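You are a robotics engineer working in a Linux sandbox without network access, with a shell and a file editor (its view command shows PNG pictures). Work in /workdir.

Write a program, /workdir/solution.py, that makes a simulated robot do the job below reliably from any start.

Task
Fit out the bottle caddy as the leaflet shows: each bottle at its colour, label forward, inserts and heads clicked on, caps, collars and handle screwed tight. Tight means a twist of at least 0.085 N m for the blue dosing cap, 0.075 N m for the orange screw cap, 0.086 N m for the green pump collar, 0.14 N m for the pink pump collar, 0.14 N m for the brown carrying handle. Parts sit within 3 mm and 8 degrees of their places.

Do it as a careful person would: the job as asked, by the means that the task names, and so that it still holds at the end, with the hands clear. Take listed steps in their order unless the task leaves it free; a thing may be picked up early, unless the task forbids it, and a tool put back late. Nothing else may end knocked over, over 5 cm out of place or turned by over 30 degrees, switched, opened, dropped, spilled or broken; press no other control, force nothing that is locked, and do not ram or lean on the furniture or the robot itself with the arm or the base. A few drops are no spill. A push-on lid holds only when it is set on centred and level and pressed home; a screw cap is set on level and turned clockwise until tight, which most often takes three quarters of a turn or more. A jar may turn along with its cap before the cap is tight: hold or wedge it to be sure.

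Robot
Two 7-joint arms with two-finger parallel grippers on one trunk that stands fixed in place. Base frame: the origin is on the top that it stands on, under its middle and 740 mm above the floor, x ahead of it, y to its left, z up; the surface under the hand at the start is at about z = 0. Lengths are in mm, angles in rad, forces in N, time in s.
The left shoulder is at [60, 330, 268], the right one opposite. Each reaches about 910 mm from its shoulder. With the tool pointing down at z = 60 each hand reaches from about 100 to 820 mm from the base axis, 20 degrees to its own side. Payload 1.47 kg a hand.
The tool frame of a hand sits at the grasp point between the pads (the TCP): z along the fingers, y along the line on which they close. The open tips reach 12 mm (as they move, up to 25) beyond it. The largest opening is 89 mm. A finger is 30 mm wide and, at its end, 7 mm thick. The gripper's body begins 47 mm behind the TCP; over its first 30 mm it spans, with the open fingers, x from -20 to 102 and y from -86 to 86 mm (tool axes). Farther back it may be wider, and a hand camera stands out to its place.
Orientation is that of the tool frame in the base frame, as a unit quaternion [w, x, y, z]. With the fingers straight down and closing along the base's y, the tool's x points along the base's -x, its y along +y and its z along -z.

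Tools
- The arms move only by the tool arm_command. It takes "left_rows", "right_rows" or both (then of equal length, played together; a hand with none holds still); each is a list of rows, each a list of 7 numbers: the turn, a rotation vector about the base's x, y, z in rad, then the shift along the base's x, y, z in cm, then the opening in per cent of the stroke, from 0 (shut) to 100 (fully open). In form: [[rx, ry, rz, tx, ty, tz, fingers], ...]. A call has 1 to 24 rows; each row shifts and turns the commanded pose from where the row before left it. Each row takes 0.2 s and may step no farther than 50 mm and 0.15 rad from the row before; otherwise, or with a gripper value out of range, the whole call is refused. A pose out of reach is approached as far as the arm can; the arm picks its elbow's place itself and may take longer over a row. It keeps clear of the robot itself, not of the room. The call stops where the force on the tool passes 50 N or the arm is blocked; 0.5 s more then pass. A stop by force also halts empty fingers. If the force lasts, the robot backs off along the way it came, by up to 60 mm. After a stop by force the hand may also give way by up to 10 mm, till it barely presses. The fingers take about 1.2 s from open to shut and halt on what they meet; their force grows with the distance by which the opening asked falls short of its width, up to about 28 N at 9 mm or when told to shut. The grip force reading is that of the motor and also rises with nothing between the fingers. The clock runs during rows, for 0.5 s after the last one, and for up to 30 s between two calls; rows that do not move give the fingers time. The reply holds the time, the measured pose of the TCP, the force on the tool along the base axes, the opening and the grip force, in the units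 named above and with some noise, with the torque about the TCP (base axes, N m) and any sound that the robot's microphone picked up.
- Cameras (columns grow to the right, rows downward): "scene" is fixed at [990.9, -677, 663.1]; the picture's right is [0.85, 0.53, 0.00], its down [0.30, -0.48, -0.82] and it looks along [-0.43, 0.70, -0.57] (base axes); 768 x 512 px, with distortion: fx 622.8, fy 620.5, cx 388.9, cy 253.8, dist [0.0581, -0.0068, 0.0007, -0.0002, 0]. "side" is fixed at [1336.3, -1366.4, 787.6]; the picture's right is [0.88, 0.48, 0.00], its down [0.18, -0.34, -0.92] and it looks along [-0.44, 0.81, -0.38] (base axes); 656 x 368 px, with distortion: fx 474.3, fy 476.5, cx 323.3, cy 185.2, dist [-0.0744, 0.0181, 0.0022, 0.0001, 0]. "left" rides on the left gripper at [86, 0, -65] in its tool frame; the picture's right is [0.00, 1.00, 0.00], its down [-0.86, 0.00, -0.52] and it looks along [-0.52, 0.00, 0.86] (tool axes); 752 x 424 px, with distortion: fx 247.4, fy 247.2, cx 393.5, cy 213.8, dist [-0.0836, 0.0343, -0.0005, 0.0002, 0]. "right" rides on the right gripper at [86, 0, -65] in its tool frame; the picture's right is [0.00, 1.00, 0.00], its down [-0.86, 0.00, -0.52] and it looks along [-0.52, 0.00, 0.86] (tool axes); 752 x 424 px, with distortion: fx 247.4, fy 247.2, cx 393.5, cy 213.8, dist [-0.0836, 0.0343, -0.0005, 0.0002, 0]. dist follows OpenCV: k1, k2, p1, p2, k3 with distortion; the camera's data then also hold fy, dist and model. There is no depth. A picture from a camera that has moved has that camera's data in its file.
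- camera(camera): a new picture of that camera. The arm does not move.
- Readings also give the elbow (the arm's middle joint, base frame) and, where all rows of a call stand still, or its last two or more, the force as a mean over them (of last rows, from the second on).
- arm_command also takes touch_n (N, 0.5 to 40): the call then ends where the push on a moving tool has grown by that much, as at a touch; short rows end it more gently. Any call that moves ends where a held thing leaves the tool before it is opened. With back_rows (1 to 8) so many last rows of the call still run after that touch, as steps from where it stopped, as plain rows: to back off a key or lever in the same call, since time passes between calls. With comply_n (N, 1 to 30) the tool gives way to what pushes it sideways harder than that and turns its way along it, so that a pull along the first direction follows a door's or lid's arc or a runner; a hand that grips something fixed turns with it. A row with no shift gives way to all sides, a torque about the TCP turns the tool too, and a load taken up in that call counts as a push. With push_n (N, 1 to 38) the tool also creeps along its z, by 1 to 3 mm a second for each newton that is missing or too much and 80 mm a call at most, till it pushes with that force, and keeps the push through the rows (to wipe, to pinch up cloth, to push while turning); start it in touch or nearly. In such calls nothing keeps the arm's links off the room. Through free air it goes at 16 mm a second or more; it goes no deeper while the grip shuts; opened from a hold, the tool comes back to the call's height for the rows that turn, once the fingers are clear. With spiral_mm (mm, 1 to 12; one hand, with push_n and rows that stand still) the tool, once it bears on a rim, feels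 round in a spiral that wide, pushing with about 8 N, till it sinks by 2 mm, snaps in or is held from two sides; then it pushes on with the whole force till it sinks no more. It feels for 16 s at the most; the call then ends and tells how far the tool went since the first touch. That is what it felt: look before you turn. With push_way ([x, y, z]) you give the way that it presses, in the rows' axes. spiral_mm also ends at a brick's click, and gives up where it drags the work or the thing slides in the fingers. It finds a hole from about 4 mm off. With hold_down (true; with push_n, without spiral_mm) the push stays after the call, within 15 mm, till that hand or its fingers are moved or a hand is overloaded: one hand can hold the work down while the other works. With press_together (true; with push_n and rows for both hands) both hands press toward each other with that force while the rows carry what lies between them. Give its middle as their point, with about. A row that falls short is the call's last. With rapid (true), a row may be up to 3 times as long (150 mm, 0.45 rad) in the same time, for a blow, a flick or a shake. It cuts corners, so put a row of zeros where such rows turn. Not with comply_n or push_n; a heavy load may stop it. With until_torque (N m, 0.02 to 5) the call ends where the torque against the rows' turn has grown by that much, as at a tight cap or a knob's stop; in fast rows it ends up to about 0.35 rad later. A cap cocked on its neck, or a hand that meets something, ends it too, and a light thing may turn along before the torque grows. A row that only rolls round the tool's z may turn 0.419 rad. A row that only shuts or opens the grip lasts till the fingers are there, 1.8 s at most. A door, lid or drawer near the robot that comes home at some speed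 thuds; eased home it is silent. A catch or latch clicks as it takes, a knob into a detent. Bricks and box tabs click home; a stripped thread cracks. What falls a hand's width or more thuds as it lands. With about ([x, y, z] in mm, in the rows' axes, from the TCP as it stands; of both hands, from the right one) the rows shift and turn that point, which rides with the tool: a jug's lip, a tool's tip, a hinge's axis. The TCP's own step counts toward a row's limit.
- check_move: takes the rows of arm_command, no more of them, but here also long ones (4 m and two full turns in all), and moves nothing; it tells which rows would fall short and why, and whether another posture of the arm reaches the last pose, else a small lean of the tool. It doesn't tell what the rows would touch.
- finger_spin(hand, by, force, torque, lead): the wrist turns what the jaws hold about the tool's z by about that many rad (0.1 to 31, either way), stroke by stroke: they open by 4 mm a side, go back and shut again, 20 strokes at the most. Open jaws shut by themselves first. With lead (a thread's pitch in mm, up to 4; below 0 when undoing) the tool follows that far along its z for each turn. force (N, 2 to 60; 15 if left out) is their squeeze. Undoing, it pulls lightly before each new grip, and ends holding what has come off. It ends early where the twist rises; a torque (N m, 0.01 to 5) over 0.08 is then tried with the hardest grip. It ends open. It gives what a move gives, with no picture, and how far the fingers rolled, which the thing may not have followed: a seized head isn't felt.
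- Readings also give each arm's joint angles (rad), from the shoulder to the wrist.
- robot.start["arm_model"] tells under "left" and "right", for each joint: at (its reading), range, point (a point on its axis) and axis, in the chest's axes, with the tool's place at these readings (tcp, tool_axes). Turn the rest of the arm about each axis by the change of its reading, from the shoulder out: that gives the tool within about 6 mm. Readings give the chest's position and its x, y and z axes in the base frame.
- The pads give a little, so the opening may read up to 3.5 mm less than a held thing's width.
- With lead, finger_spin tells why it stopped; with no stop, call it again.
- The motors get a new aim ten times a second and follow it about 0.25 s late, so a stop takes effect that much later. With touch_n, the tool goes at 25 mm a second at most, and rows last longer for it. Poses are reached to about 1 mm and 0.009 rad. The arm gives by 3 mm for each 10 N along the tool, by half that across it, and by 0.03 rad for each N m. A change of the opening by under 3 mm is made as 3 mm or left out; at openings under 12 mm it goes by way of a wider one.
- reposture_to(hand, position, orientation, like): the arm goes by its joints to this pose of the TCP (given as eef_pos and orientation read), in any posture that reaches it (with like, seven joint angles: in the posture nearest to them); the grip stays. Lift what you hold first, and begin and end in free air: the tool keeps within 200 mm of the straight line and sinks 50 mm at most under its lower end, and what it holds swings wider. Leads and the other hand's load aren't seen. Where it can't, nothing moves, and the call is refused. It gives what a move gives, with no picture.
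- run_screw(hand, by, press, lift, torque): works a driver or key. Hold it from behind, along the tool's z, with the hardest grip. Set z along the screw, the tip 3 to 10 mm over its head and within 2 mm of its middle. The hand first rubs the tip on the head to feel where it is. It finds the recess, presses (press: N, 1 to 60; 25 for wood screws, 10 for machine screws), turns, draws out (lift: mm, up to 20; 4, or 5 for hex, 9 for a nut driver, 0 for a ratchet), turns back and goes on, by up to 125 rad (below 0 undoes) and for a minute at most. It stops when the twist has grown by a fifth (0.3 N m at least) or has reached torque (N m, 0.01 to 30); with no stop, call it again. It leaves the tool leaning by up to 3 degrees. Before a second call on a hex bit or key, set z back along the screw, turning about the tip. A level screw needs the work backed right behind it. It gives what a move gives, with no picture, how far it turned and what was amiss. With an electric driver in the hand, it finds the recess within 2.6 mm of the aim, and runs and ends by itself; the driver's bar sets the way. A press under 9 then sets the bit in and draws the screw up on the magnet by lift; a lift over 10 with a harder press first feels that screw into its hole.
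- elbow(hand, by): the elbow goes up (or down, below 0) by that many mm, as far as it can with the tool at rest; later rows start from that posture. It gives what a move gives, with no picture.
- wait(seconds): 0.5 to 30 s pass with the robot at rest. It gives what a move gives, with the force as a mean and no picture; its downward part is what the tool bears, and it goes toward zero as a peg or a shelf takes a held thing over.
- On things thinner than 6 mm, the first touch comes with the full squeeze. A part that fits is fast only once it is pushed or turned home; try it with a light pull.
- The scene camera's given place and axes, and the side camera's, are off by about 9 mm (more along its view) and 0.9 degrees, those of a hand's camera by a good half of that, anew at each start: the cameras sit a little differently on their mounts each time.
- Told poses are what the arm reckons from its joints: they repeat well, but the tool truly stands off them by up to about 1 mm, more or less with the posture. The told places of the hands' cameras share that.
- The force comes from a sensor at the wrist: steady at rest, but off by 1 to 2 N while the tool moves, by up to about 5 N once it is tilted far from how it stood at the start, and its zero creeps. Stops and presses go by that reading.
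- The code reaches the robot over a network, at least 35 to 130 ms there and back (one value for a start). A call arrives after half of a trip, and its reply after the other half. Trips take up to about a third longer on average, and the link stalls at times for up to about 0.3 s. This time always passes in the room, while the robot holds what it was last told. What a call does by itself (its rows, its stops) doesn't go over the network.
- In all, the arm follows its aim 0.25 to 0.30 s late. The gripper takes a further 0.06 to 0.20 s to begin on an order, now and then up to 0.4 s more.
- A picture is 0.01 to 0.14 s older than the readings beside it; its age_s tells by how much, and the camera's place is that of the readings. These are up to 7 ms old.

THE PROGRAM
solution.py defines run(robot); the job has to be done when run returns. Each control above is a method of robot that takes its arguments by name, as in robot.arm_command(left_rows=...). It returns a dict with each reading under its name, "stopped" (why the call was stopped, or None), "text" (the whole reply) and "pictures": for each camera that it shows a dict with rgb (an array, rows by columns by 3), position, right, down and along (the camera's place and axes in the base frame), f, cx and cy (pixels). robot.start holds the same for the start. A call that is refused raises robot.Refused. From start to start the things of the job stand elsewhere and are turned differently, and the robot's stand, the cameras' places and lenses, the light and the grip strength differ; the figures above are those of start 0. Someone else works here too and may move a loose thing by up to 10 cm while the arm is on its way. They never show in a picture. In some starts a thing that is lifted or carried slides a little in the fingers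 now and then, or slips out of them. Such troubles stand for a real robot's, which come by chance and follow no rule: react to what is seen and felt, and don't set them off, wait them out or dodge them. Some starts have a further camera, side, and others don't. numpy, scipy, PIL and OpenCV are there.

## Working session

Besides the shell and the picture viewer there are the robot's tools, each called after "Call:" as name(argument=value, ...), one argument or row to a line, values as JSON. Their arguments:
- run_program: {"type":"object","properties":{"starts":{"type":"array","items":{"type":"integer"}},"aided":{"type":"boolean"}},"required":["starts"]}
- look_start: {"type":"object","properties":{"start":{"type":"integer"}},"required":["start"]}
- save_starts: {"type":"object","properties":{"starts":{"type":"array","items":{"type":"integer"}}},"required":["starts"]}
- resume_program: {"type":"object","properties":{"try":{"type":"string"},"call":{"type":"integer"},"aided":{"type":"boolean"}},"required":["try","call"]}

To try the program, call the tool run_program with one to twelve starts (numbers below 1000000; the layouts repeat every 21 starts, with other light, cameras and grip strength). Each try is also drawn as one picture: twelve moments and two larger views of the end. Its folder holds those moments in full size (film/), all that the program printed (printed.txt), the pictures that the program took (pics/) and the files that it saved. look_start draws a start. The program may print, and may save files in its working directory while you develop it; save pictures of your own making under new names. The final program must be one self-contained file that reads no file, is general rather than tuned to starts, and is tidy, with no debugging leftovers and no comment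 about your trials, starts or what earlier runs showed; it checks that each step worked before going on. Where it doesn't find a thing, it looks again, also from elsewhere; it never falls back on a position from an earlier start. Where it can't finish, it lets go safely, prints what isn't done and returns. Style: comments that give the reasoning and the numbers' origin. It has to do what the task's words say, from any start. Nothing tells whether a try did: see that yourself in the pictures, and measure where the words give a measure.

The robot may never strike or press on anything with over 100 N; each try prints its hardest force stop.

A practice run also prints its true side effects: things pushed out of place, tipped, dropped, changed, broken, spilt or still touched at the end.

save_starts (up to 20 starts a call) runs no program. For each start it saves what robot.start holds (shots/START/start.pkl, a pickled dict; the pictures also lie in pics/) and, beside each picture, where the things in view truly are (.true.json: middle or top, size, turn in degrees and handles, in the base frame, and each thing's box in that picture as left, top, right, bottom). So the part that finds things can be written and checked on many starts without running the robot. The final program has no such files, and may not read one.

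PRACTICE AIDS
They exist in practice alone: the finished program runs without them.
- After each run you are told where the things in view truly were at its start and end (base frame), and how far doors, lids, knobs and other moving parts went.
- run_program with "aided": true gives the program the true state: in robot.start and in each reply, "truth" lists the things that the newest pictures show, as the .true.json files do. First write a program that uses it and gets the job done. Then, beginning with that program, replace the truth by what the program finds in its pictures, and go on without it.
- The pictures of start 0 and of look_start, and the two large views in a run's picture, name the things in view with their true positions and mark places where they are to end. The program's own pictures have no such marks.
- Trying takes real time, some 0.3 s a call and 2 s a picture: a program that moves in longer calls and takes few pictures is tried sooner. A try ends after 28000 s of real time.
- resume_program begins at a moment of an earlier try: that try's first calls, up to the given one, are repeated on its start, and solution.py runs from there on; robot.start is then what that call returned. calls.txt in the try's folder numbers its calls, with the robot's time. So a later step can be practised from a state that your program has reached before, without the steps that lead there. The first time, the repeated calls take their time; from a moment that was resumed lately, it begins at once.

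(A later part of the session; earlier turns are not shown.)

```bash
cd /workdir; echo ----; cut -c1-4 /tmp/l1.txt | sort | uniq -c; ps aux | grep layouts | head -3
```

```text
----
      6 BAD 
      1 meh 
    111 ok  
agent     6764  0.0  0.0   4320  2664 ?        S    06:06   0:00 grep layouts
```

```bash
cd /workdir; cat dev/sum.sh; cat dev/lg.sh; bash dev/sum.sh 039 | cut -c1-220 | head -100
```

```text
#!/bin/bash
# sum.sh prefix : troubles of each try
for d in /workdir/runs/$1*; do echo "== $(basename $d)"; awk '$1=="!!"' $d/log.txt | sed 's/^!! //; s/ the [a-z]* [a-z]* is not where it was/ GONE&/; s/GONE the \([a-z]* [a-z]*\) is not where it was/gone(\1)/' | cut -c1-${W:-130} | head -${N:-14}; done
#!/bin/bash
# lg.sh run [from [to]] : events (or all calls with -a)
if [ "$1" = -a ]; then A=1; shift; fi
awk -v a=${2:-0} -v b=${3:-99999} -v all=$A '($2>=a && $2<=b || $2+0==0) && (all || $1!=".")' /workdir/runs/$1/log.txt | sed 's/; the commanded pose is now the measured one//; s/stopped in row/row/; s/(\(left\|right\) hand)//; s/the force on the tool changed by as much as was asked/TOUCH/; s/ age0//; s/  */ /g' | cut -c1-${W:-170}
== 039_start115
1304 1903s The caddy is fitted out.
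== 039_start116
1186 1684s The caddy is fitted out.
== 039_start117
1246 1764s The caddy is fitted out.
== 039_start118
1350 1945s The caddy is fitted out.
== 039_start119
1359 1964s The caddy is fitted out.
== 039_start120
719 1003s pink pump: the pink pump was not found
791 1106s pink pump: the pink pump was not found
863 1223s pink pump: the pink pump was not found
863 1223s GIVEUP the pink pump could not be fitted
1203 1800s Not done: pink collar, pink pump, pink head.
== 039_start121
1001 1369s brown handle: the fingers closed to 16 mm on the brown handle
1228 1761s The caddy is fitted out.
== 039_start122
437 637s pink bottle: the pink bottle does not enter its seat
1597 2275s The caddy is fitted out.
== 039_start123
1215 1818s The caddy is fitted out.
== 039_start124
1124 1624s green head: the green head is not home
1256 1805s brown handle: the brown handle has slipped
1438 2169s The caddy is fitted out.
```

```bash
cd /workdir; grep -v '^ok' /tmp/l1.txt | cut -c1-250; echo; bash dev/lg.sh 039_start120 560 870 | head -120
```

```text
BAD 15 | green head: no way was found to grip the green head | green head: no way was found to grip the green head | green head: no way was found to grip the green head | green head: no way was found to grip the green head | FAIL Trouble('the green h
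BAD 24 | green head: no way was found to grip the green head | green head: no way was found to grip the green head | green head: no way was found to grip the green head | green head: no way was found to grip the green head | FAIL Trouble('the green h
BAD 54 | orange insert: no way was found to grip the orange insert | orange insert: no way was found to grip the orange insert | orange insert: no way was found to grip the orange insert | orange insert: no way was found to grip the orange insert | F
BAD 99 | blue bottle: no way was found to grip the blue bottle | blue bottle: no way was found to grip the blue bottle | blue bottle: no way was found to grip the blue bottle | blue bottle: no way was found to grip the blue bottle | FAIL Trouble('the
BAD 103 | pink head: no way was found to grip the pink head | pink head: no way was found to grip the pink head | pink head: no way was found to grip the pink head | pink head: no way was found to grip the pink head | FAIL Trouble('the pink head coul
BAD 106 | green head: no way was found to grip the green head | green head: no way was found to grip the green head | green head: no way was found to grip the green head | green head: no way was found to grip the green head | FAIL Trouble('the green 
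meh 117 | green head: the left arm has no safe posture for a move | green head: the left arm has no safe posture for a move | 2 t1720 cpu50 24 296 1351 j1 0.20 j7 2.75  blue bottle t90 r tool15>15 w45 room20; blue bottle t90 r tool42>48 w45 room20; p

> 562 753s screw right blue cap
> 582 808s square_bottle right blue cap
< 585 811s refit_bottle blue bottle 0.72 [415.0 -104.7 15.1] t0.0 y-9.6 err[-0.8 0.3 -0.8] t0/0 y80/81
< 598 823s refit_caddy True [437.5 13.3 8.0] t0.0 y-10.7 err[-0.4 0.3 0.0] t0/0 y79/79
< 598 823s refit_bottle blue bottle 0.81 [414.7 -104.7 15.1] t0.0 y-8.9 err[-1.1 0.3 -0.8] t0/0 y81/81
< 598 823s refit blue cap 0.69 nv3 [416.2 -104.9 103.0] t1.3 y-10.7 err[0.0 -0.2 -0.9] t1/0 y79/20
< 598 823s look_over right blue cap 0.9 -0.4 lean 1.3 turn 0.0 err[0.0 -0.2 -0.9] t1/0 y79/20
## 598 823s orange cap cpu 116
< 598 823s best_plan orange cap right lean 1>0 width 31 open 45 cpu 116
> 598 823s pick orange cap
< 607 831s refit orange cap 0.67 nv2 [550.7 -112.0 7.9] t0.0 y-6.2 err[-0.3 -0.0 -0.4] t0/0 y84/12
< 612 836s refit orange cap 0.61 nv3 [550.7 -112.1 8.0] t0.0 y-6.2 err[-0.3 -0.1 -0.4] t0/0 y84/12
< 615 838s follow_load right 0.38>0.44 d[-0.0 0.0 0.2] r[0.1 -2.4 -0.0] err[-0.3 -0.2 -0.5] t0/0 y84/12
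> 615 838s place right
< 622 845s follow_load right 0.87>0.85 d[0.2 -0.0 -0.6] r[0.4 3.4 -0.0] err[-0.2 -0.5 -0.7] t0/0 y109/37
< 622 845s refit_caddy True [437.6 12.7 8.0] t0.0 y-10.7 err[-0.3 -0.4 0.0] t0/0 y79/79
< 622 845s refit_bottle orange bottle 0.52 [446.7 61.8 14.7] t0.0 y-10.4 err[-1.1 -1.2 -1.2] t0/0 y80/79
< 627 849s follow_load right 0.83>0.84 d[0.1 -0.0 -0.5] r[0.2 3.6 -0.0] err[-0.2 -0.6 -0.7] t0/0 y109/37
< 627 849s refit_caddy True [437.6 12.8 8.0] t0.0 y-10.7 err[-0.3 -0.3 0.0] t0/0 y79/79
< 627 849s refit_bottle orange bottle 0.54 [446.6 61.8 14.7] t0.0 y-10.3 err[-1.2 -1.2 -1.2] t0/0 y80/79
> 632 861s screw right orange cap
> 652 918s square_bottle right orange cap
< 655 921s refit_bottle orange bottle 0.63 [446.5 62.6 14.7] t0.0 y-10.9 err[-1.4 0.6 -1.2] t0/0 y79/79
< 668 932s refit_caddy True [437.7 13.2 8.0] t0.0 y-10.8 err[-0.2 -0.8 0.0] t0/0 y79/79
< 668 932s refit_bottle orange bottle 0.58 [446.6 62.3 14.7] t0.0 y-9.5 err[-1.2 0.3 -1.2] t0/0 y80/79
< 668 932s refit orange cap 0.53 nv3 [448.9 62.0 103.4] t2.0 y-10.8 err[0.4 -0.2 0.0] t2/0 y79/37
< 668 932s look_over right orange cap 2.1 0.1 lean 2.0 turn 0.0 err[0.4 -0.2 0.0] t2/0 y79/37
## 668 932s green pump cpu 118
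< 668 932s best_plan green pump left lean 0>0 width 13 open 27 cpu 118
> 669 938s pick green pump
< 678 946s refit green pump 0.70 nv2 [399.8 244.9 14.2] t0.0 y-5.5 err[-0.2 -0.1 -1.8] t0/0 y84/90
< 683 951s refit green pump 0.66 nv3 [399.7 244.9 14.3] t0.0 y-5.5 err[-0.2 -0.1 -1.7] t0/0 y84/90
< 686 954s follow_load left 0.46>0.47 d[-2.4 0.1 0.2] r[0.0 -2.7 -0.0] err[-0.2 0.3 -1.7] t0/0 y84/90
> 686 954s place left
< 693 962s follow_load left 0.77>0.78 d[0.2 0.0 0.0] r[-0.1 0.1 -0.0] err[-0.3 0.0 -1.6] t0/0 y64/70
< 693 962s refit_caddy True [438.4 13.9 8.0] t0.0 y-10.8 err[0.5 -0.1 0.0] t0/0 y79/79
< 693 962s refit_bottle green bottle 0.69 [429.4 -35.2 14.6] t0.0 y-11.1 err[-0.4 -0.3 -1.3] t0/0 y79/79
< 702 978s follow_load left 0.61>0.62 d[-0.2 0.0 0.1] r[-0.1 -0.2 -0.0] err[-0.3 0.5 -1.3] t0/0 y64/70
< 702 978s refit_caddy True [438.4 13.9 8.0] t0.0 y-10.8 err[0.5 -0.1 0.0] t0/0 y79/79
< 702 978s refit_bottle green bottle 0.66 [429.6 -35.1 14.6] t0.0 y-11.9 err[-0.3 -0.2 -1.3] t0/0 y78/79
< 719 1003s refit_caddy True [438.7 13.7 8.0] t0.0 y-10.8 err[0.8 -0.3 0.0] t0/0 y79/79
< 719 1003s refit_bottle green bottle 0.61 [429.6 -35.2 14.6] t0.0 y-10.5 err[-0.2 -0.2 -1.3] t0/0 y80/79
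< 719 1003s refit green pump 0.59 nv3 [428.1 -35.2 28.3] t1.8 y-10.8 err[0.8 -0.6 -0.7] t2/3 y79/69
< 719 1003s look_over left green pump 1.4 -0.3 lean 1.8 turn 0.0 err[0.8 -0.6 -0.7] t2/3 y79/69
## 719 1003s pink pump cpu 121
!! 719 1003s pink pump: the pink pump was not found
> 719 1003s recover pink pump
> 719 1003s review
< 731 1020s refit_caddy True [438.7 13.9 8.0] t0.0 y-10.7 err[0.8 -0.1 0.0] t0/0 y79/79
< 731 1020s search pink pump board 0.09 [413.2 322.5 19.6] t15.7 y1.4 err[-29.3 15.9 46.5] t16/83 y89/-47
> 731 1020s survey
< 791 1106s refit_caddy True [438.2 13.5 8.0] t0.0 y-10.8 err[0.3 -0.5 0.0] t0/0 y79/79
< 791 1106s search pink pump board 0.05 [404.6 314.3 22.8] t11.0 y-1.3 err[-28.7 8.6 50.8] t11/83 y88/-47
!! 791 1106s pink pump: the pink pump was not found
> 791 1106s recover pink pump
> 791 1106s review
< 803 1139s refit_caddy True [438.7 13.7 8.0] t0.0 y-10.8 err[0.7 -0.3 0.0] t0/0 y79/79
< 803 1139s search pink pump board 0.09 [410.8 321.9 19.5] t14.1 y-1.4 err[-30.0 14.9 46.9] t14/83 y87/-47
> 803 1139s survey
< 863 1223s refit_caddy True [438.1 13.5 8.0] t0.0 y-10.8 err[0.2 -0.5 0.0] t0/0 y79/79
< 863 1223s search pink pump board 0.03 [401.1 324.6 20.9] t6.0 y0.5 err[-31.1 14.2 49.6] t6/83 y90/-47
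!! 863 1223s pink pump: the pink pump was not found
!! 863 1223s GIVEUP the pink pump could not be fitted
## 863 1223s green collar cpu 162
< 863 1223s best_plan green collar left lean 1>0 width 28 open 42 cpu 162
> 863 1223s pick green collar
```

```bash
cd /workdir; wc -l dev/src/*.py; cat dev/src/40_world.py
```

```text
   133 dev/src/00_geometry.py
   211 dev/src/10_shapes.py
   210 dev/src/20_vision.py
    98 dev/src/22_search.py
    84 dev/src/24_calibrate.py
   156 dev/src/26_parts.py
   413 dev/src/30_arm.py
   226 dev/src/40_world.py
   193 dev/src/45_plan.py
   329 dev/src/50_skills.py
   199 dev/src/60_task.py
  2252 total
# ---------------------------------------------------------------------------------------------
# The table
# ---------------------------------------------------------------------------------------------

# Corners of the space that is searched: all that the hands reach, up to the handle's height.
SEARCHED = np.array([[190, -540, 2], [740, 540, 170]])


class Terrain:
    """How high the things stand over each spot of the table, to keep clear of them."""

    CELL, LOW, SIZE = 2.0, np.array([-100, -900]), np.array([550, 900])
    MARGINS = (0, 2, 4, 6, 10, 14, 20)

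    def __init__(self, board, things):
        self.board, self.unreachable = board, set()
        height = np.full(self.SIZE, -100, np.float32)
        for thing in things:
            for piece in thing.shape.solids:
                corners = self.cells(thing.pose(piece.corners))
                rows, columns = np.mgrid[tuple(slice(a, b + 1)
                                               for a, b in zip(corners.min(axis=0), corners.max(axis=0)))]
                foot = np.stack([rows, columns, 0 * rows], axis=-1) * self.CELL + [*self.LOW, 0]
                gap = 0.7 - thing.pose.inverse()(foot) @ piece.planes[:, :3].T - piece.planes[:, 3]
                slope = piece.planes[:, :3] @ thing.pose.R[2]
                level = gap / np.where(np.abs(slope) < 1e-6, 1e-6, slope)
                top, bottom = level[..., slope > -1e-6].min(axis=-1), level[..., slope <= -1e-6].max(axis=-1)
                height[rows, columns] = np.maximum(height[rows, columns], np.where(top > bottom, top - 0.7, -100))
        self.heights = np.array([cv2.dilate(height, cv2.getStructuringElement(cv2.MORPH_ELLIPSE, (margin + 1,) * 2))
                                 for margin in self.MARGINS])

    def cells(self, points):
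        return np.clip(np.rint((points[..., :2] - self.LOW) / self.CELL).astype(int), 0, self.SIZE - 1)

    def floor(self, points):
        return BOARD_TOP * self.board.covers(points, 2.0)

    def floor_gap(self, points):
        return (points[:, 2] - self.floor(points)).min()

    def clearance(self, points):
        """How near (up to 20 mm) the points come to any thing on their way straight up or down."""
        rows, columns = self.cells(points).T
        above = (points[:, 2] - self.heights[:, rows, columns]).min(axis=1)
        return min(20.0, WALL - points[:, 1].max(), np.hypot(self.MARGINS, np.maximum(above, 0)).min())

    def rise(self, points, margin):
        """How far the points must go up to be that far from everything, sideways and upward."""
        rows, columns = self.cells(points).T
        tops = np.maximum(self.heights[np.searchsorted(self.MARGINS, margin), rows, columns], BOARD_TOP)
        return (tops + margin - points[:, 2]).max()

    def free_spots(self, radius):
        """The two roomiest places on each quarter of the board, well inside its border, for a thing of that radius."""
        distances = cv2.distanceTransform((self.heights[0] < 0).astype(np.uint8), cv2.DIST_L2, 5) * self.CELL
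        chosen = []
        for stretch in np.array_split(np.arange(-340, 341, 20), 4):
            spots = self.board.pose(list(itertools.product(range(-80, 81, 20), stretch, [BOARD_TOP])))
            room, count = distances[tuple(self.cells(spots).T)], len(chosen) + 2
            for k in np.argsort(-room):
                if (len(chosen) < count and room[k] > max(radius + 15, 0.6 * room.max())
                        and all(norm(spots[k] - spot) > 60 for spot in chosen)):
                    chosen.append(spots[k])
        return chosen


class World:
    """What is known of the things on the table. A part has no pose while it is held or lost."""

    def __init__(self):
        self.board, self.caddy = Thing("board", BOARD), Thing("caddy", CADDY)
        self.stand, self.leaflet = Thing("stand", STAND), Thing("leaflet", LEAFLET)
        self.parts = make_parts()
        self.fitted = []        # the parts that are home, in the order of their fitting
        self.confirmed = []     # the parts that have just been searched for

    def things(self, *but):
        """What stands on the table and may hide a thing or be in the way."""
        return [thing for thing in (self.caddy, self.stand, *self.parts.values())
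                if thing.pose is not None and thing not in but]

    def loose(self):
        return [part for part in self.parts.values() if part.pose is not None and part not in self.fitted]

    def terrain(self, *but):
        if self.leaflet.pose is None:      # nothing is known yet: anything may be anywhere
            return Terrain(None, [Thing("anything", Shape(block(GREY, *SEARCHED.T)), Pose())])
        # The leaflet's sides are faint and found only to within 30 mm.
        leaflets = [Thing("leaflet", LEAFLET, self.leaflet.pose @ Pose(p=[8, y, 0])) for y in (-30, 30)]
        return Terrain(self.board, [*self.things(*but), *leaflets, Thing("peg", PEG, self.board.pose)])

    # Seats

    def stack(self, part):
        """What else has been fitted at the part's pocket, from the bottom up."""
        return [other for other in self.fitted if other.colour == part.colour
                and other is not part and "handle" not in (other.kind, part.kind)]

    def mate(self, part):
        """The thing that the part goes onto or into; a head goes on the pump, not on its collar."""
        depth = {"bottle": 0, "insert": 1, "pump": 1}.get(part.kind, 2)
        return [self.caddy, *self.stack(part)[:depth]][-1]

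    def seat(self, part):
        """The part's pose when it is home."""
        seat = self.caddy.pose @ Pose(p=[0, 0 if part.kind == "handle" else POCKETS[part.colour], part.sizes.home])
        mate = self.mate(part)
        if mate is not self.caddy:
            seat.p[:2] = mate.pose(Z * mate.shape.height)[:2]
        return seat

    def misfit(self, part):
        """How far the part is from home: sideways, upward, leaning and, if that matters, turned."""
        pose = self.seat(part).inverse() @ part.pose
        datum = Z * part.sizes.tips if part.kind == "pump" else part.shape.middle     # where it shows
        offset = pose(datum) - datum
        return norm(offset[:2]), offset[2], pose.tilt, heading(pose.R[:, 0]) * part.has_front

    def has_entered(self, part):
        """Whether the part is in or on its seat and only has to be set straight and turned or pushed home.
        A head can jam on its stem while it leans far, and lifting it would take the bottle along."""
        _, above, lean, turned = self.misfit(part)
        aside = norm(flat(part.pose(part.entry) - self.seat(part).p))
        return (aside < 3.5 and above < part.sizes.entered - part.sizes.home
                and lean < (0.6 if part.kind == "head" else 0.17) and (part.kind != "bottle" or abs(turned) < 0.4))

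    # Looking again

    def refit_caddy(self, views):
        """Fits the caddy from where it is thought to be; what is on it goes along."""
        before = self.caddy.pose
        if fit(self.caddy, views, self.things(self.caddy), [4, 4, 0.01, 1e-4, 1e-4, 0.03], (6, 4, 3, 2, 1)) < FOUND:
            self.caddy.pose = before
            return False
        for part in self.fitted:
            part.pose = self.caddy.pose @ before.inverse() @ part.pose
        return True

    def refit_bottle(self, bottle, views):
        """Fits a bottle within its play in the pocket; what is on it goes along."""
        before = bottle.pose.p
        score = fit(bottle, views, self.things(bottle), [1.5, 1.5, 0.01, 1e-4, 1e-4, 0.08], (3, 2, 1.5, 1))
        for part in self.stack(bottle):
            part.pose = part.pose.shifted(bottle.pose.p - before)
        return score

    def refit(self, part, views, standing=True):
        """Fits a part from where it is thought to be, or else marks it as lost."""
        others = self.things(part)
        if not part.is_vouched_for(part.refit(views, others, standing), views, others):
            raise part.lose()
        part.last_place = part.middle

    def refit_seat(self, part, views):
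        if not self.refit_caddy(views):
            raise Trouble("the caddy is not where it was")
        bottle, mate = next(iter(self.stack(part)), None), self.mate(part)
        if bottle and self.refit_bottle(bottle, views) < FOUND:
            raise Trouble(f"the {bottle.name} is not seen in its place")
        if mate not in (self.caddy, bottle):
            fit(mate, views, self.things(mate), [1, 1, 0.01, 1e-4, 1e-4, 1e-4], (2, 1.5, 1, 1))

    # Searching

    def read_survey(self, views):
        """Calibrates the cameras and finds everything in pictures of the whole table."""
        for hand in {view.hand for view in views}:
            balance_white(hand, [view for view in views if view.hand is hand])
        calibrate(views, [], (2, 1, 1))
        evidence = Evidence(views, *SEARCHED)
        self.board.pose = evidence.rectangle(BOARD, GREY, 0, np.arange(-0.3, 0.3, 0.01))
        self.search_box(self.caddy, WARM, evidence, views)
        calibrate(views, [self.board, self.caddy], (6, 4, 3, 2, 1, 1))
        if min(agreement(thing, views, self.things(thing)) for thing in (self.board, self.caddy)) <= FOUND:
            raise Trouble("the caddy and its board were not found")
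        self.search_box(self.stand, WHITE, evidence, views)
        self.best_of(self.leaflet, evidence.leaflets(self.board.pose.p[0] - 150), views, (8, 5, 3))
        self.search(self.parts.values(), evidence, views)

    def review(self, views, box, held):
        """Checks the things in the views, and searches the box for those that are lost."""
        evidence = Evidence(views, *box)
        before = self.caddy.pose
        if not self.refit_caddy(views):
            if self.search_box(self.caddy, WARM, evidence, views) <= FOUND:
                self.caddy.pose = before
            for part in self.fitted:
                part.pose = self.caddy.pose @ before.inverse() @ part.pose
        for part in self.loose():
            if part.seems_gone(views, self.things(part)):
                part.lose()
        self.confirmed = self.lost(held)
        self.search(self.confirmed, evidence, views)

    def lost(self, held):
        return [part for part in self.parts.values() if part.pose is None and part not in held]

    def best_of(self, thing, poses, views, reaches):
        """Fits a thing that stands flat from each of the poses, and keeps the best."""
        results = []
        for thing.pose in poses:
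            results.append((fit(thing, views, self.things(thing), [8, 8, 0.01, 1e-4, 1e-4, 0.1], reaches), thing.pose))
        score, thing.pose = max(results, key=lambda result: result[0])
        return score

    def search_box(self, thing, colour, evidence, views):
        pose = evidence.rectangle(thing.shape, colour, BOARD_TOP, np.arange(0, PI, 0.025))
        return self.best_of(thing, [pose, pose.turned(Z * PI)], views, (6, 4, 3, 2, 1))

    def search(self, parts, evidence, views):
        """Looks for the parts in what the known things leave of the evidence."""
        for thing in self.things(*parts):
            evidence.explain(thing)
        for part in parts:
            guesses = [] if part.pose is None else [part.pose]
            if part.kind == "pump" and part.last_place is None:
                guesses.append(self.stand.pose @ Pose(p=STAND_SEATS[part.colour]))
            if part.last_place is not None and norm(flat(part.last_place - self.seat(part).p)) < 50:
                guesses += [self.seat(part).shifted(Z * up) for up in (0, part.sizes.rim - part.sizes.home)]
            others = self.things(part)
            score = part.search(evidence, views, self.board, others, guesses) - 0.01     # out of view is not found
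            if not part.is_vouched_for(score, views, others) or part.seems_gone(views, others):
                part.pose = None
            else:
                part.last_place = part.middle
                evidence.explain(part)
```

```bash
cd /workdir; grep -n "pink pump" runs/039_start120/log.txt | cut -c1-200 | head; ls runs/039_start120 runs/039_start120/film; cat dev/src/22_search.py dev/src/26_parts.py
```

```text
74:<  63 88s search pink pump board 0.09 [506.8 254.6 10.3] t82.2 y98.9 err[60.1 -9.6 -8.3] t82/83 y-162/-46 age0
923:## 719 1003s pink pump cpu 121
924:!! 719 1003s pink pump: the pink pump was not found
925:>  719 1003s recover pink pump
940:<  731 1020s search pink pump board 0.09 [413.2 322.5 19.6] t15.7 y1.4 err[-29.3 15.9 46.5] t16/83 y89/-47 age0
1003:<  791 1106s search pink pump board 0.05 [404.6 314.3 22.8] t11.0 y-1.3 err[-28.7 8.6 50.8] t11/83 y88/-47 age0
1004:!! 791 1106s pink pump: the pink pump was not found
1005:>  791 1106s recover pink pump
1020:<  803 1139s search pink pump board 0.09 [410.8 321.9 19.5] t14.1 y-1.4 err[-30.0 14.9 46.9] t14/83 y87/-47 age0
1083:<  863 1223s search pink pump board 0.03 [401.1 324.6 20.9] t6.0 y0.5 err[-31.1 14.2 49.6] t6/83 y90/-47 age0
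runs/039_start120:
calls.txt
film
film.png
first.pkl
log.txt
obs.pkl
pics
printed.txt
solution.py
states.pkl

runs/039_start120/film:
00_0s.png
01_38s.png
02_119s.png
03_175s.png
04_288s.png
05_408s.png
06_629s.png
07_867s.png
08_1069s.png
09_1250s.png
10_1538s.png
11_1800s.png
class Evidence:
    """For each cell of a box, how far the views agree that a colour family shows in its direction.

    Inside a thing all views agree, around it only some, so its shape stands out."""

    CELL = 4.0

    def __init__(self, views, low, high):
        self.low = np.array(low, float)
        self.size = np.ceil((np.array(high) - self.low) / self.CELL).astype(int)
        self.fits = np.zeros((PRINT + 1, *self.size), np.float32)
        total = np.full(self.size, 0.15, np.float32)     # what few or far views show counts less
        layer = np.indices((*self.size[:2], 1)).reshape(3, -1).T * self.CELL + self.low
        for view in views:
            fits, free = view.families(), view.unhidden()
            for k in range(self.size[2]):
                points = layer + k * self.CELL * Z
                pixels, seen = view.project(points)
                columns, rows = np.where(seen[:, None], pixels + 0.5, 0).astype(int).T
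                weight = seen * free[rows, columns] / (0.5 + ((points - view.pose.p) ** 2).sum(axis=1) / 300 ** 2)
                self.fits[..., k] += (fits[rows, columns].T * weight).reshape(-1, *self.size[:2])
                total[..., k] += weight.reshape(self.size[:2])
        self.fits /= total
        self.fits **= 2

    def cells(self, points):
        return np.clip(np.rint((points - self.low) / self.CELL).astype(int), 0, self.size - 1)

    def explain(self, thing):
        """Wipes out what a thing that has been found accounts for."""
        cells = self.cells(thing.pose(thing.shape.lattice(3, margin=5)))
        self.fits[:GREY, cells[:, 0], cells[:, 1], cells[:, 2]] = 0

    def rectangle(self, shape, colour, foot, yaws):
        """The pose of a box that stands at a known height: where the level of its top has the
        colour just inside its border and not just outside."""
        plan = self.fits[colour, :, :, self.cells(Z * (foot + shape.pieces[0].corners[:, 2].max() - 2))[2]]
        span = math.ceil(shape.radius / self.CELL) + 3
        grid = (np.indices((2 * span + 1, 2 * span + 1, 1)).reshape(3, -1).T - [span, span, 0]) * self.CELL
        found = []
        for yaw in yaws:
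            outside = (np.abs(grid @ turn(Z * yaw)) - shape.high)[:, :2].max(axis=1)
            kernel = (-outside * np.exp(-(outside / 7) ** 2)).reshape(2 * span + 1, -1).astype(np.float32)
            scores = cv2.filter2D(plan, -1, kernel, borderType=cv2.BORDER_REPLICATE)
            cell = np.unravel_index(scores.argmax(), scores.shape)
            found.append((scores.max(), yaw, *(np.array(cell) * self.CELL + self.low[:2])))
        _, yaw, x, y = max(found)
        return Pose(turn(Z * yaw), [x, y, foot])

    def leaflets(self, limit):
        """Likely poses of the leaflet, with its foot behind that x: lines along its border, none outside."""
        def border(gap):
            return np.array([(gap, y, 2) for y in np.linspace(-210, 210, 25)] + [
                (-up / math.sqrt(3), side * (210 + gap), up + 2) for side in (-1, 1) for up in np.linspace(0, 120, 13)])

        origins = np.array(list(itertools.product(np.arange(220, limit, 4), np.arange(-200, 200, 4), [0])))
        found = []
        for yaw in np.arange(-0.3, 0.3, 0.015):
            on, outside = (self.fits[PRINT][tuple(self.cells(origins[:, None] + border(gap) @ turn(Z * yaw).T).T)]
                           for gap in (0, 12))
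            scores = (np.sqrt(on) - np.sqrt(outside)).mean(axis=0)
            found.append((scores.max(), yaw, scores.argmax()))
        return [Pose(turn(Z * yaw), origins[best]) for _, yaw, best in sorted(found)[-4:]]

    def candidates(self, shape, attitudes, board, raised, count):
        """The best distinct poses of a shape that rests on the board or the table, or is raised
        above them by so much at the most."""
        inside, around = shape.lattice(2), shape.lattice(3, margin=9)
        around = around[shape.distance(around) > 4]
        inside, around = (points[np.random.default_rng(0).permutation(len(points))[:200]]
                          for points in (inside, around))
        colours = np.array([piece.colour for piece in shape.solids])[
            np.argmin([piece.distance(inside) for piece in shape.solids], axis=0)]
        main = np.bincount(colours).argmax()
        anchor = inside[np.argmin(shape.distance(inside) + 1e3 * (colours != main))]
        seeds = np.argwhere(self.fits[main] > 0.12) * self.CELL + self.low
        lowest_floor, highest_floor = (BOARD_TOP * board.covers(seeds, way * shape.radius) for way in (-1, 1))
        found = []
        for R in attitudes:
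            lowest = (shape.corners @ R.T)[:, 2].min()
            origins = seeds - R @ anchor
            origins = origins[(origins[:, 2] + lowest > lowest_floor - 2.5)
                              & (origins[:, 2] + lowest < highest_floor + raised + 2.5)]
            if len(origins):
                above = around[(around @ R.T)[:, 2] > lowest + 2]
                a, b = (np.moveaxis(self.cells(origins[:, None] + points @ R.T), -1, 0) for points in (inside, above))
                scores = (self.fits[colours, a[0], a[1], a[2]].mean(axis=1)
                          - self.fits[main, b[0], b[1], b[2]].mean(axis=1))
                for _ in range(3):
                    best = origins[scores.argmax()]
                    found.append((scores.max(), Pose(R, best)))
                    scores[np.linalg.norm(origins - best, axis=1) < 25] = -1
        chosen, ends = [], [shape.middle * 0, shape.middle * 2]
        for score, pose in sorted(found, key=lambda pair: -pair[0]):
            if len(chosen) < count and all(np.abs(pose(ends) - other(ends)).max() > 4 + 0.2 * shape.height
                                           for _, other in chosen):
                chosen.append((score, pose))
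        return chosen
# For each kind of part: how high on it the finger tips go in a grip from above, and the stretch of
# it that is gripped from the side. Then three heights of its foot over the board, which follow from
# the parts' sizes: where it would catch on its seat's rim, below which it has entered, and home.
Kind = collections.namedtuple("Kind", "tips waist rim entered home")
KINDS = {"bottle": Kind(52, (40, 70), CADDY_TOP, 30, POCKET_FLOOR),
         "insert": Kind(11.5, (0, 10), NECK_TOP, 104, 100),
         "cap": Kind(8, (2, 27), 110, 104, 95.3),
         "pump": Kind(91.5, (88, 90), 44, 39, 20.5),
         "collar": Kind(3, (1, 17), 110.5, 105.5, 95),
         "head": Kind(3, (1, 17), 130.5, 131.5, 122),
         "handle": Kind(128, (70, 110), STUD_TOP, 47.8, 37)}
# The twists (N m) that the task calls tight.
TIGHT = {"blue cap": 0.085, "orange cap": 0.075, "green collar": 0.086, "pink collar": 0.14, "brown handle": 0.14}


class Part(Thing):
    """A loose part. lying lists the tilts at which it may rest, in degrees."""

    def __init__(self, name, shape, colour, lying):
        super().__init__(name, shape)
        self.kind, self.colour, self.lying = name.split()[-1], colour, lying
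        self.sizes = KINDS[self.kind]
        self.has_front = self.kind in ("bottle", "head")
        self.squat = bool(shape.height < 35)
        self.lift = {"pump": 150, "bottle": 130, "handle": 110}.get(self.kind, 70)     # from its seat to clear air
        self.entry = Z * 66 * (self.kind == "pump")     # what meets the seat first: its foot, or a pump's body
        self.last_place = None      # where it was last seen or held
        self.clicked = False        # whether it has been heard to snap home
        self.tried = []             # the tool's poses in all grips tried on it so far

    def refit(self, views, others, standing=True, reaches=(6, 4, 3, 2, 1.5, 1)):
        """Fits it from where it is thought to be, and returns its agreement. What is nearly upright
        rests flat on its foot or flange; only the handle may lean on its peg."""
        flat_foot = standing and self.kind != "handle" and self.pose.tilt < 0.14
        if flat_foot:
            self.pose = self.pose.turned(rotvec(swing(self.pose.axis, Z)), self.middle)
        lean = 0.002 if flat_foot else 0.1
        return fit(self, views, others,
                   [5, 5, 1.5 if standing else 4, lean, lean, 0.2 if self.has_front else 0.002], reaches)

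    def lose(self):
        """Forgets its pose, and returns the trouble that this is."""
        self.last_place, self.pose = self.middle, None
        return Trouble(f"the {self.name} is not where it was")

    def colour_share(self, views, others):
        """How much of it shows its own colour in the near views; a part in its place gives 0.8 or more."""
        points = self.pose(self.shape.lattice(4))
        shown = [0.7] * 12      # a part that is hardly in view stays where it was
        for view in best_views(views, self.middle, 4):
            pixels, inside = view.project(points)
            depth, colour = view.cast(points, [self])
            inside &= depth < np.minimum(400, view.cast(points, others)[0])
            inside[inside] = view.unhidden()[tuple(pixels[inside, ::-1].astype(int).T)]
            if inside.any():
                colours = view.colours(pixels[inside])
                glare = smoothstep(colours.max(axis=1), 0.7, 0.85)
                shown += list(np.maximum(glare, families(colours)[np.arange(len(colours)), colour[inside]]))
        return np.mean(shown)

    def seems_gone(self, views, others):
        return self.colour_share(views, others) < 0.55

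    def is_vouched_for(self, score, views, others):
        """Whether a fit with that agreement counts. Shaded sides fade into the board, so half as many
        edges will do where the part's colour fills its outline. White is too common for that."""
        return score >= FOUND or (score > FOUND / 2 and self.kind != "pump" and self.colour_share(views, others) > 0.9)

    def attitudes(self, tilt):
        """Its attitudes at one tilt, so closely spaced that no point is over 4 mm from one of them."""
        if tilt % 180 == 0:
            sides = np.arange(0, PI / 2, PI / 12) if self.kind == "bottle" else [0.0]
        else:
            sides = np.linspace(0, 2 * PI, math.ceil(PI * self.shape.radius / 4), endpoint=False)
        return [turn(Z * side) @ turn(Y * math.radians(tilt)) for side in sides]

    def search(self, evidence, views, board, others, guesses=()):
        """Fits the guesses and the best candidates to the pictures, keeps the best of them and
        tells how well that fits. What has been lost may rest at any tilt, and on the caddy too."""
        lost = self.pose is None and self.last_place is not None
        tilts = {0, *self.lying, *range(30, (181 if self.squat else 91) * lost, 30)}
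        raised = CADDY_TOP if lost else 6 * (self.kind == "pump")
        # A label or nozzle may face anywhere, so the body is found first.
        body = Thing(self.name, Shape(*self.shape.pieces[:-1]) if self.has_front else self.shape)
        candidates = [candidate for tilt in tilts
                      for candidate in evidence.candidates(body.shape, self.attitudes(tilt), board, raised, 3)]
        best = max((score for score, _ in candidates), default=0)
        results = []
        for body.pose in [*guesses, *(pose for score, pose in candidates if score > 0.75 * best)]:
            near = best_views(views, body.middle, 8)
            fit(body, near, others, [6, 6, 3, 0.2, 0.2, 0.2], (8, 6, 4, 3))
            fit(body, near, others, [3, 3, 3, 0.2, 0.2, 0.2], (3, 2, 1.5, 1))
            results.append((support(body, near, others), body.pose))
        if not results:
            return 0.0
        found = max(results, key=lambda result: result[0])[1]
        # A squat part has much the same outline from both ends, and a bottle at all turns.
        near, ends = best_views(views, found(body.shape.middle), 8), []
        variants = [found.turned(PI * found.R[:, 0], found(body.shape.middle))] * self.squat
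        for body.pose in [found, *variants, *[found.spun(PI / 6), found.spun(-PI / 6)] * (self.kind == "bottle")]:
            fit(body, near, others, [3, 3, 3, 0.2, 0.2, 0.2], (4, 3, 2))
            self.pose = body.pose
            self.find_front(near, others)
            score = fit(self, near, others, [3, 3, 3, 0.2, 0.2, 0.2], (3, 2, 1.5, 1))
            ends.append((support(self, near, others) * (1 + 0.1 * self.pose.axis[2]), score, self.pose))
        _, score, self.pose = max(ends, key=lambda end: end[0])
        return score

    def find_front(self, views, others, trust=0.0):
        """Turns a bottle or a head about its axis so that the pictures show its label's or nozzle's
        colour and edges. Its present turn gets the trust as a head start; tells if it has lost."""
        if not self.has_front:
            return False
        piece = self.shape.pieces[-1]
        mark = Thing("mark", self.shape.with_edges(piece.edges))
        inner = piece.corners.mean(axis=0) + 0.6 * (piece.corners - piece.corners.mean(axis=0))
        angles = np.linspace(0, 2 * PI, 4 if self.kind == "bottle" else 48, endpoint=False)
        scores = trust * (angles == 0)
        for k, angle in enumerate(angles):
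            mark.pose = self.pose.spun(angle)
            scores[k] += support(mark, views, others) / 100
            for view in views:
                pixels, inside = view.project(mark.pose(inner))
                inside &= view.cast(mark.pose(inner), [mark, *others])[1] == piece.colour
                fits = families(view.colours(pixels))
                # Each point counts for or against, so a side that no view shows wins if no other does.
                scores[k] += (fits[:, piece.colour] * (1 - fits[:, self.colour]) - 0.4)[inside].sum() / len(inner)
        self.pose = self.pose.spun(angles[scores.argmax()])
        return scores.argmax() > 0


def best_views(views, point, count):
    """The nearest views that have the point in the picture."""
    seeing = [view for view in views if view.project(point)[1]]
    return sorted(seeing, key=lambda view: norm(view.pose.p - point))[:count]


def make_parts():
    """All parts, the large ones first: each one found is ruled out for those that follow."""
    small = (30, 60, 90)
    return {part.name: part for part in [
        Part("blue bottle", bottle_shape(BLUE, 25), BLUE, [90]),
        Part("green bottle", bottle_shape(GREEN, 17), GREEN, [90]),
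        Part("orange bottle", bottle_shape(WARM, 20), WARM, [90]),
        Part("pink bottle", bottle_shape(PINK, 29), PINK, [90]),
        Part("brown handle", HANDLE, WARM, [85]),
        Part("blue cap", cap_shape(BLUE, 36.7, 31), BLUE, [90]),
        Part("orange cap", cap_shape(WARM, 31.7, 28), WARM, [90]),
        Part("pink collar", collar_shape(PINK, 40.8), PINK, small),
        Part("green collar", collar_shape(GREEN, 28.8), GREEN, small),
        Part("pink pump", pump_shape(PINK, 29), PINK, [80]),
        Part("green pump", pump_shape(GREEN, 17), GREEN, [85]),
        Part("pink head", head_shape(PINK, 26, 12), PINK, small),
        Part("green head", head_shape(GREEN, 16, 3), GREEN, small),
        Part("blue insert", insert_shape(BLUE, 25, 21, 15.6, 13.5, 10), BLUE, small),
        Part("orange insert", insert_shape(WARM, 20, 18, 11.4, 9, 4), WARM, small)]}
```

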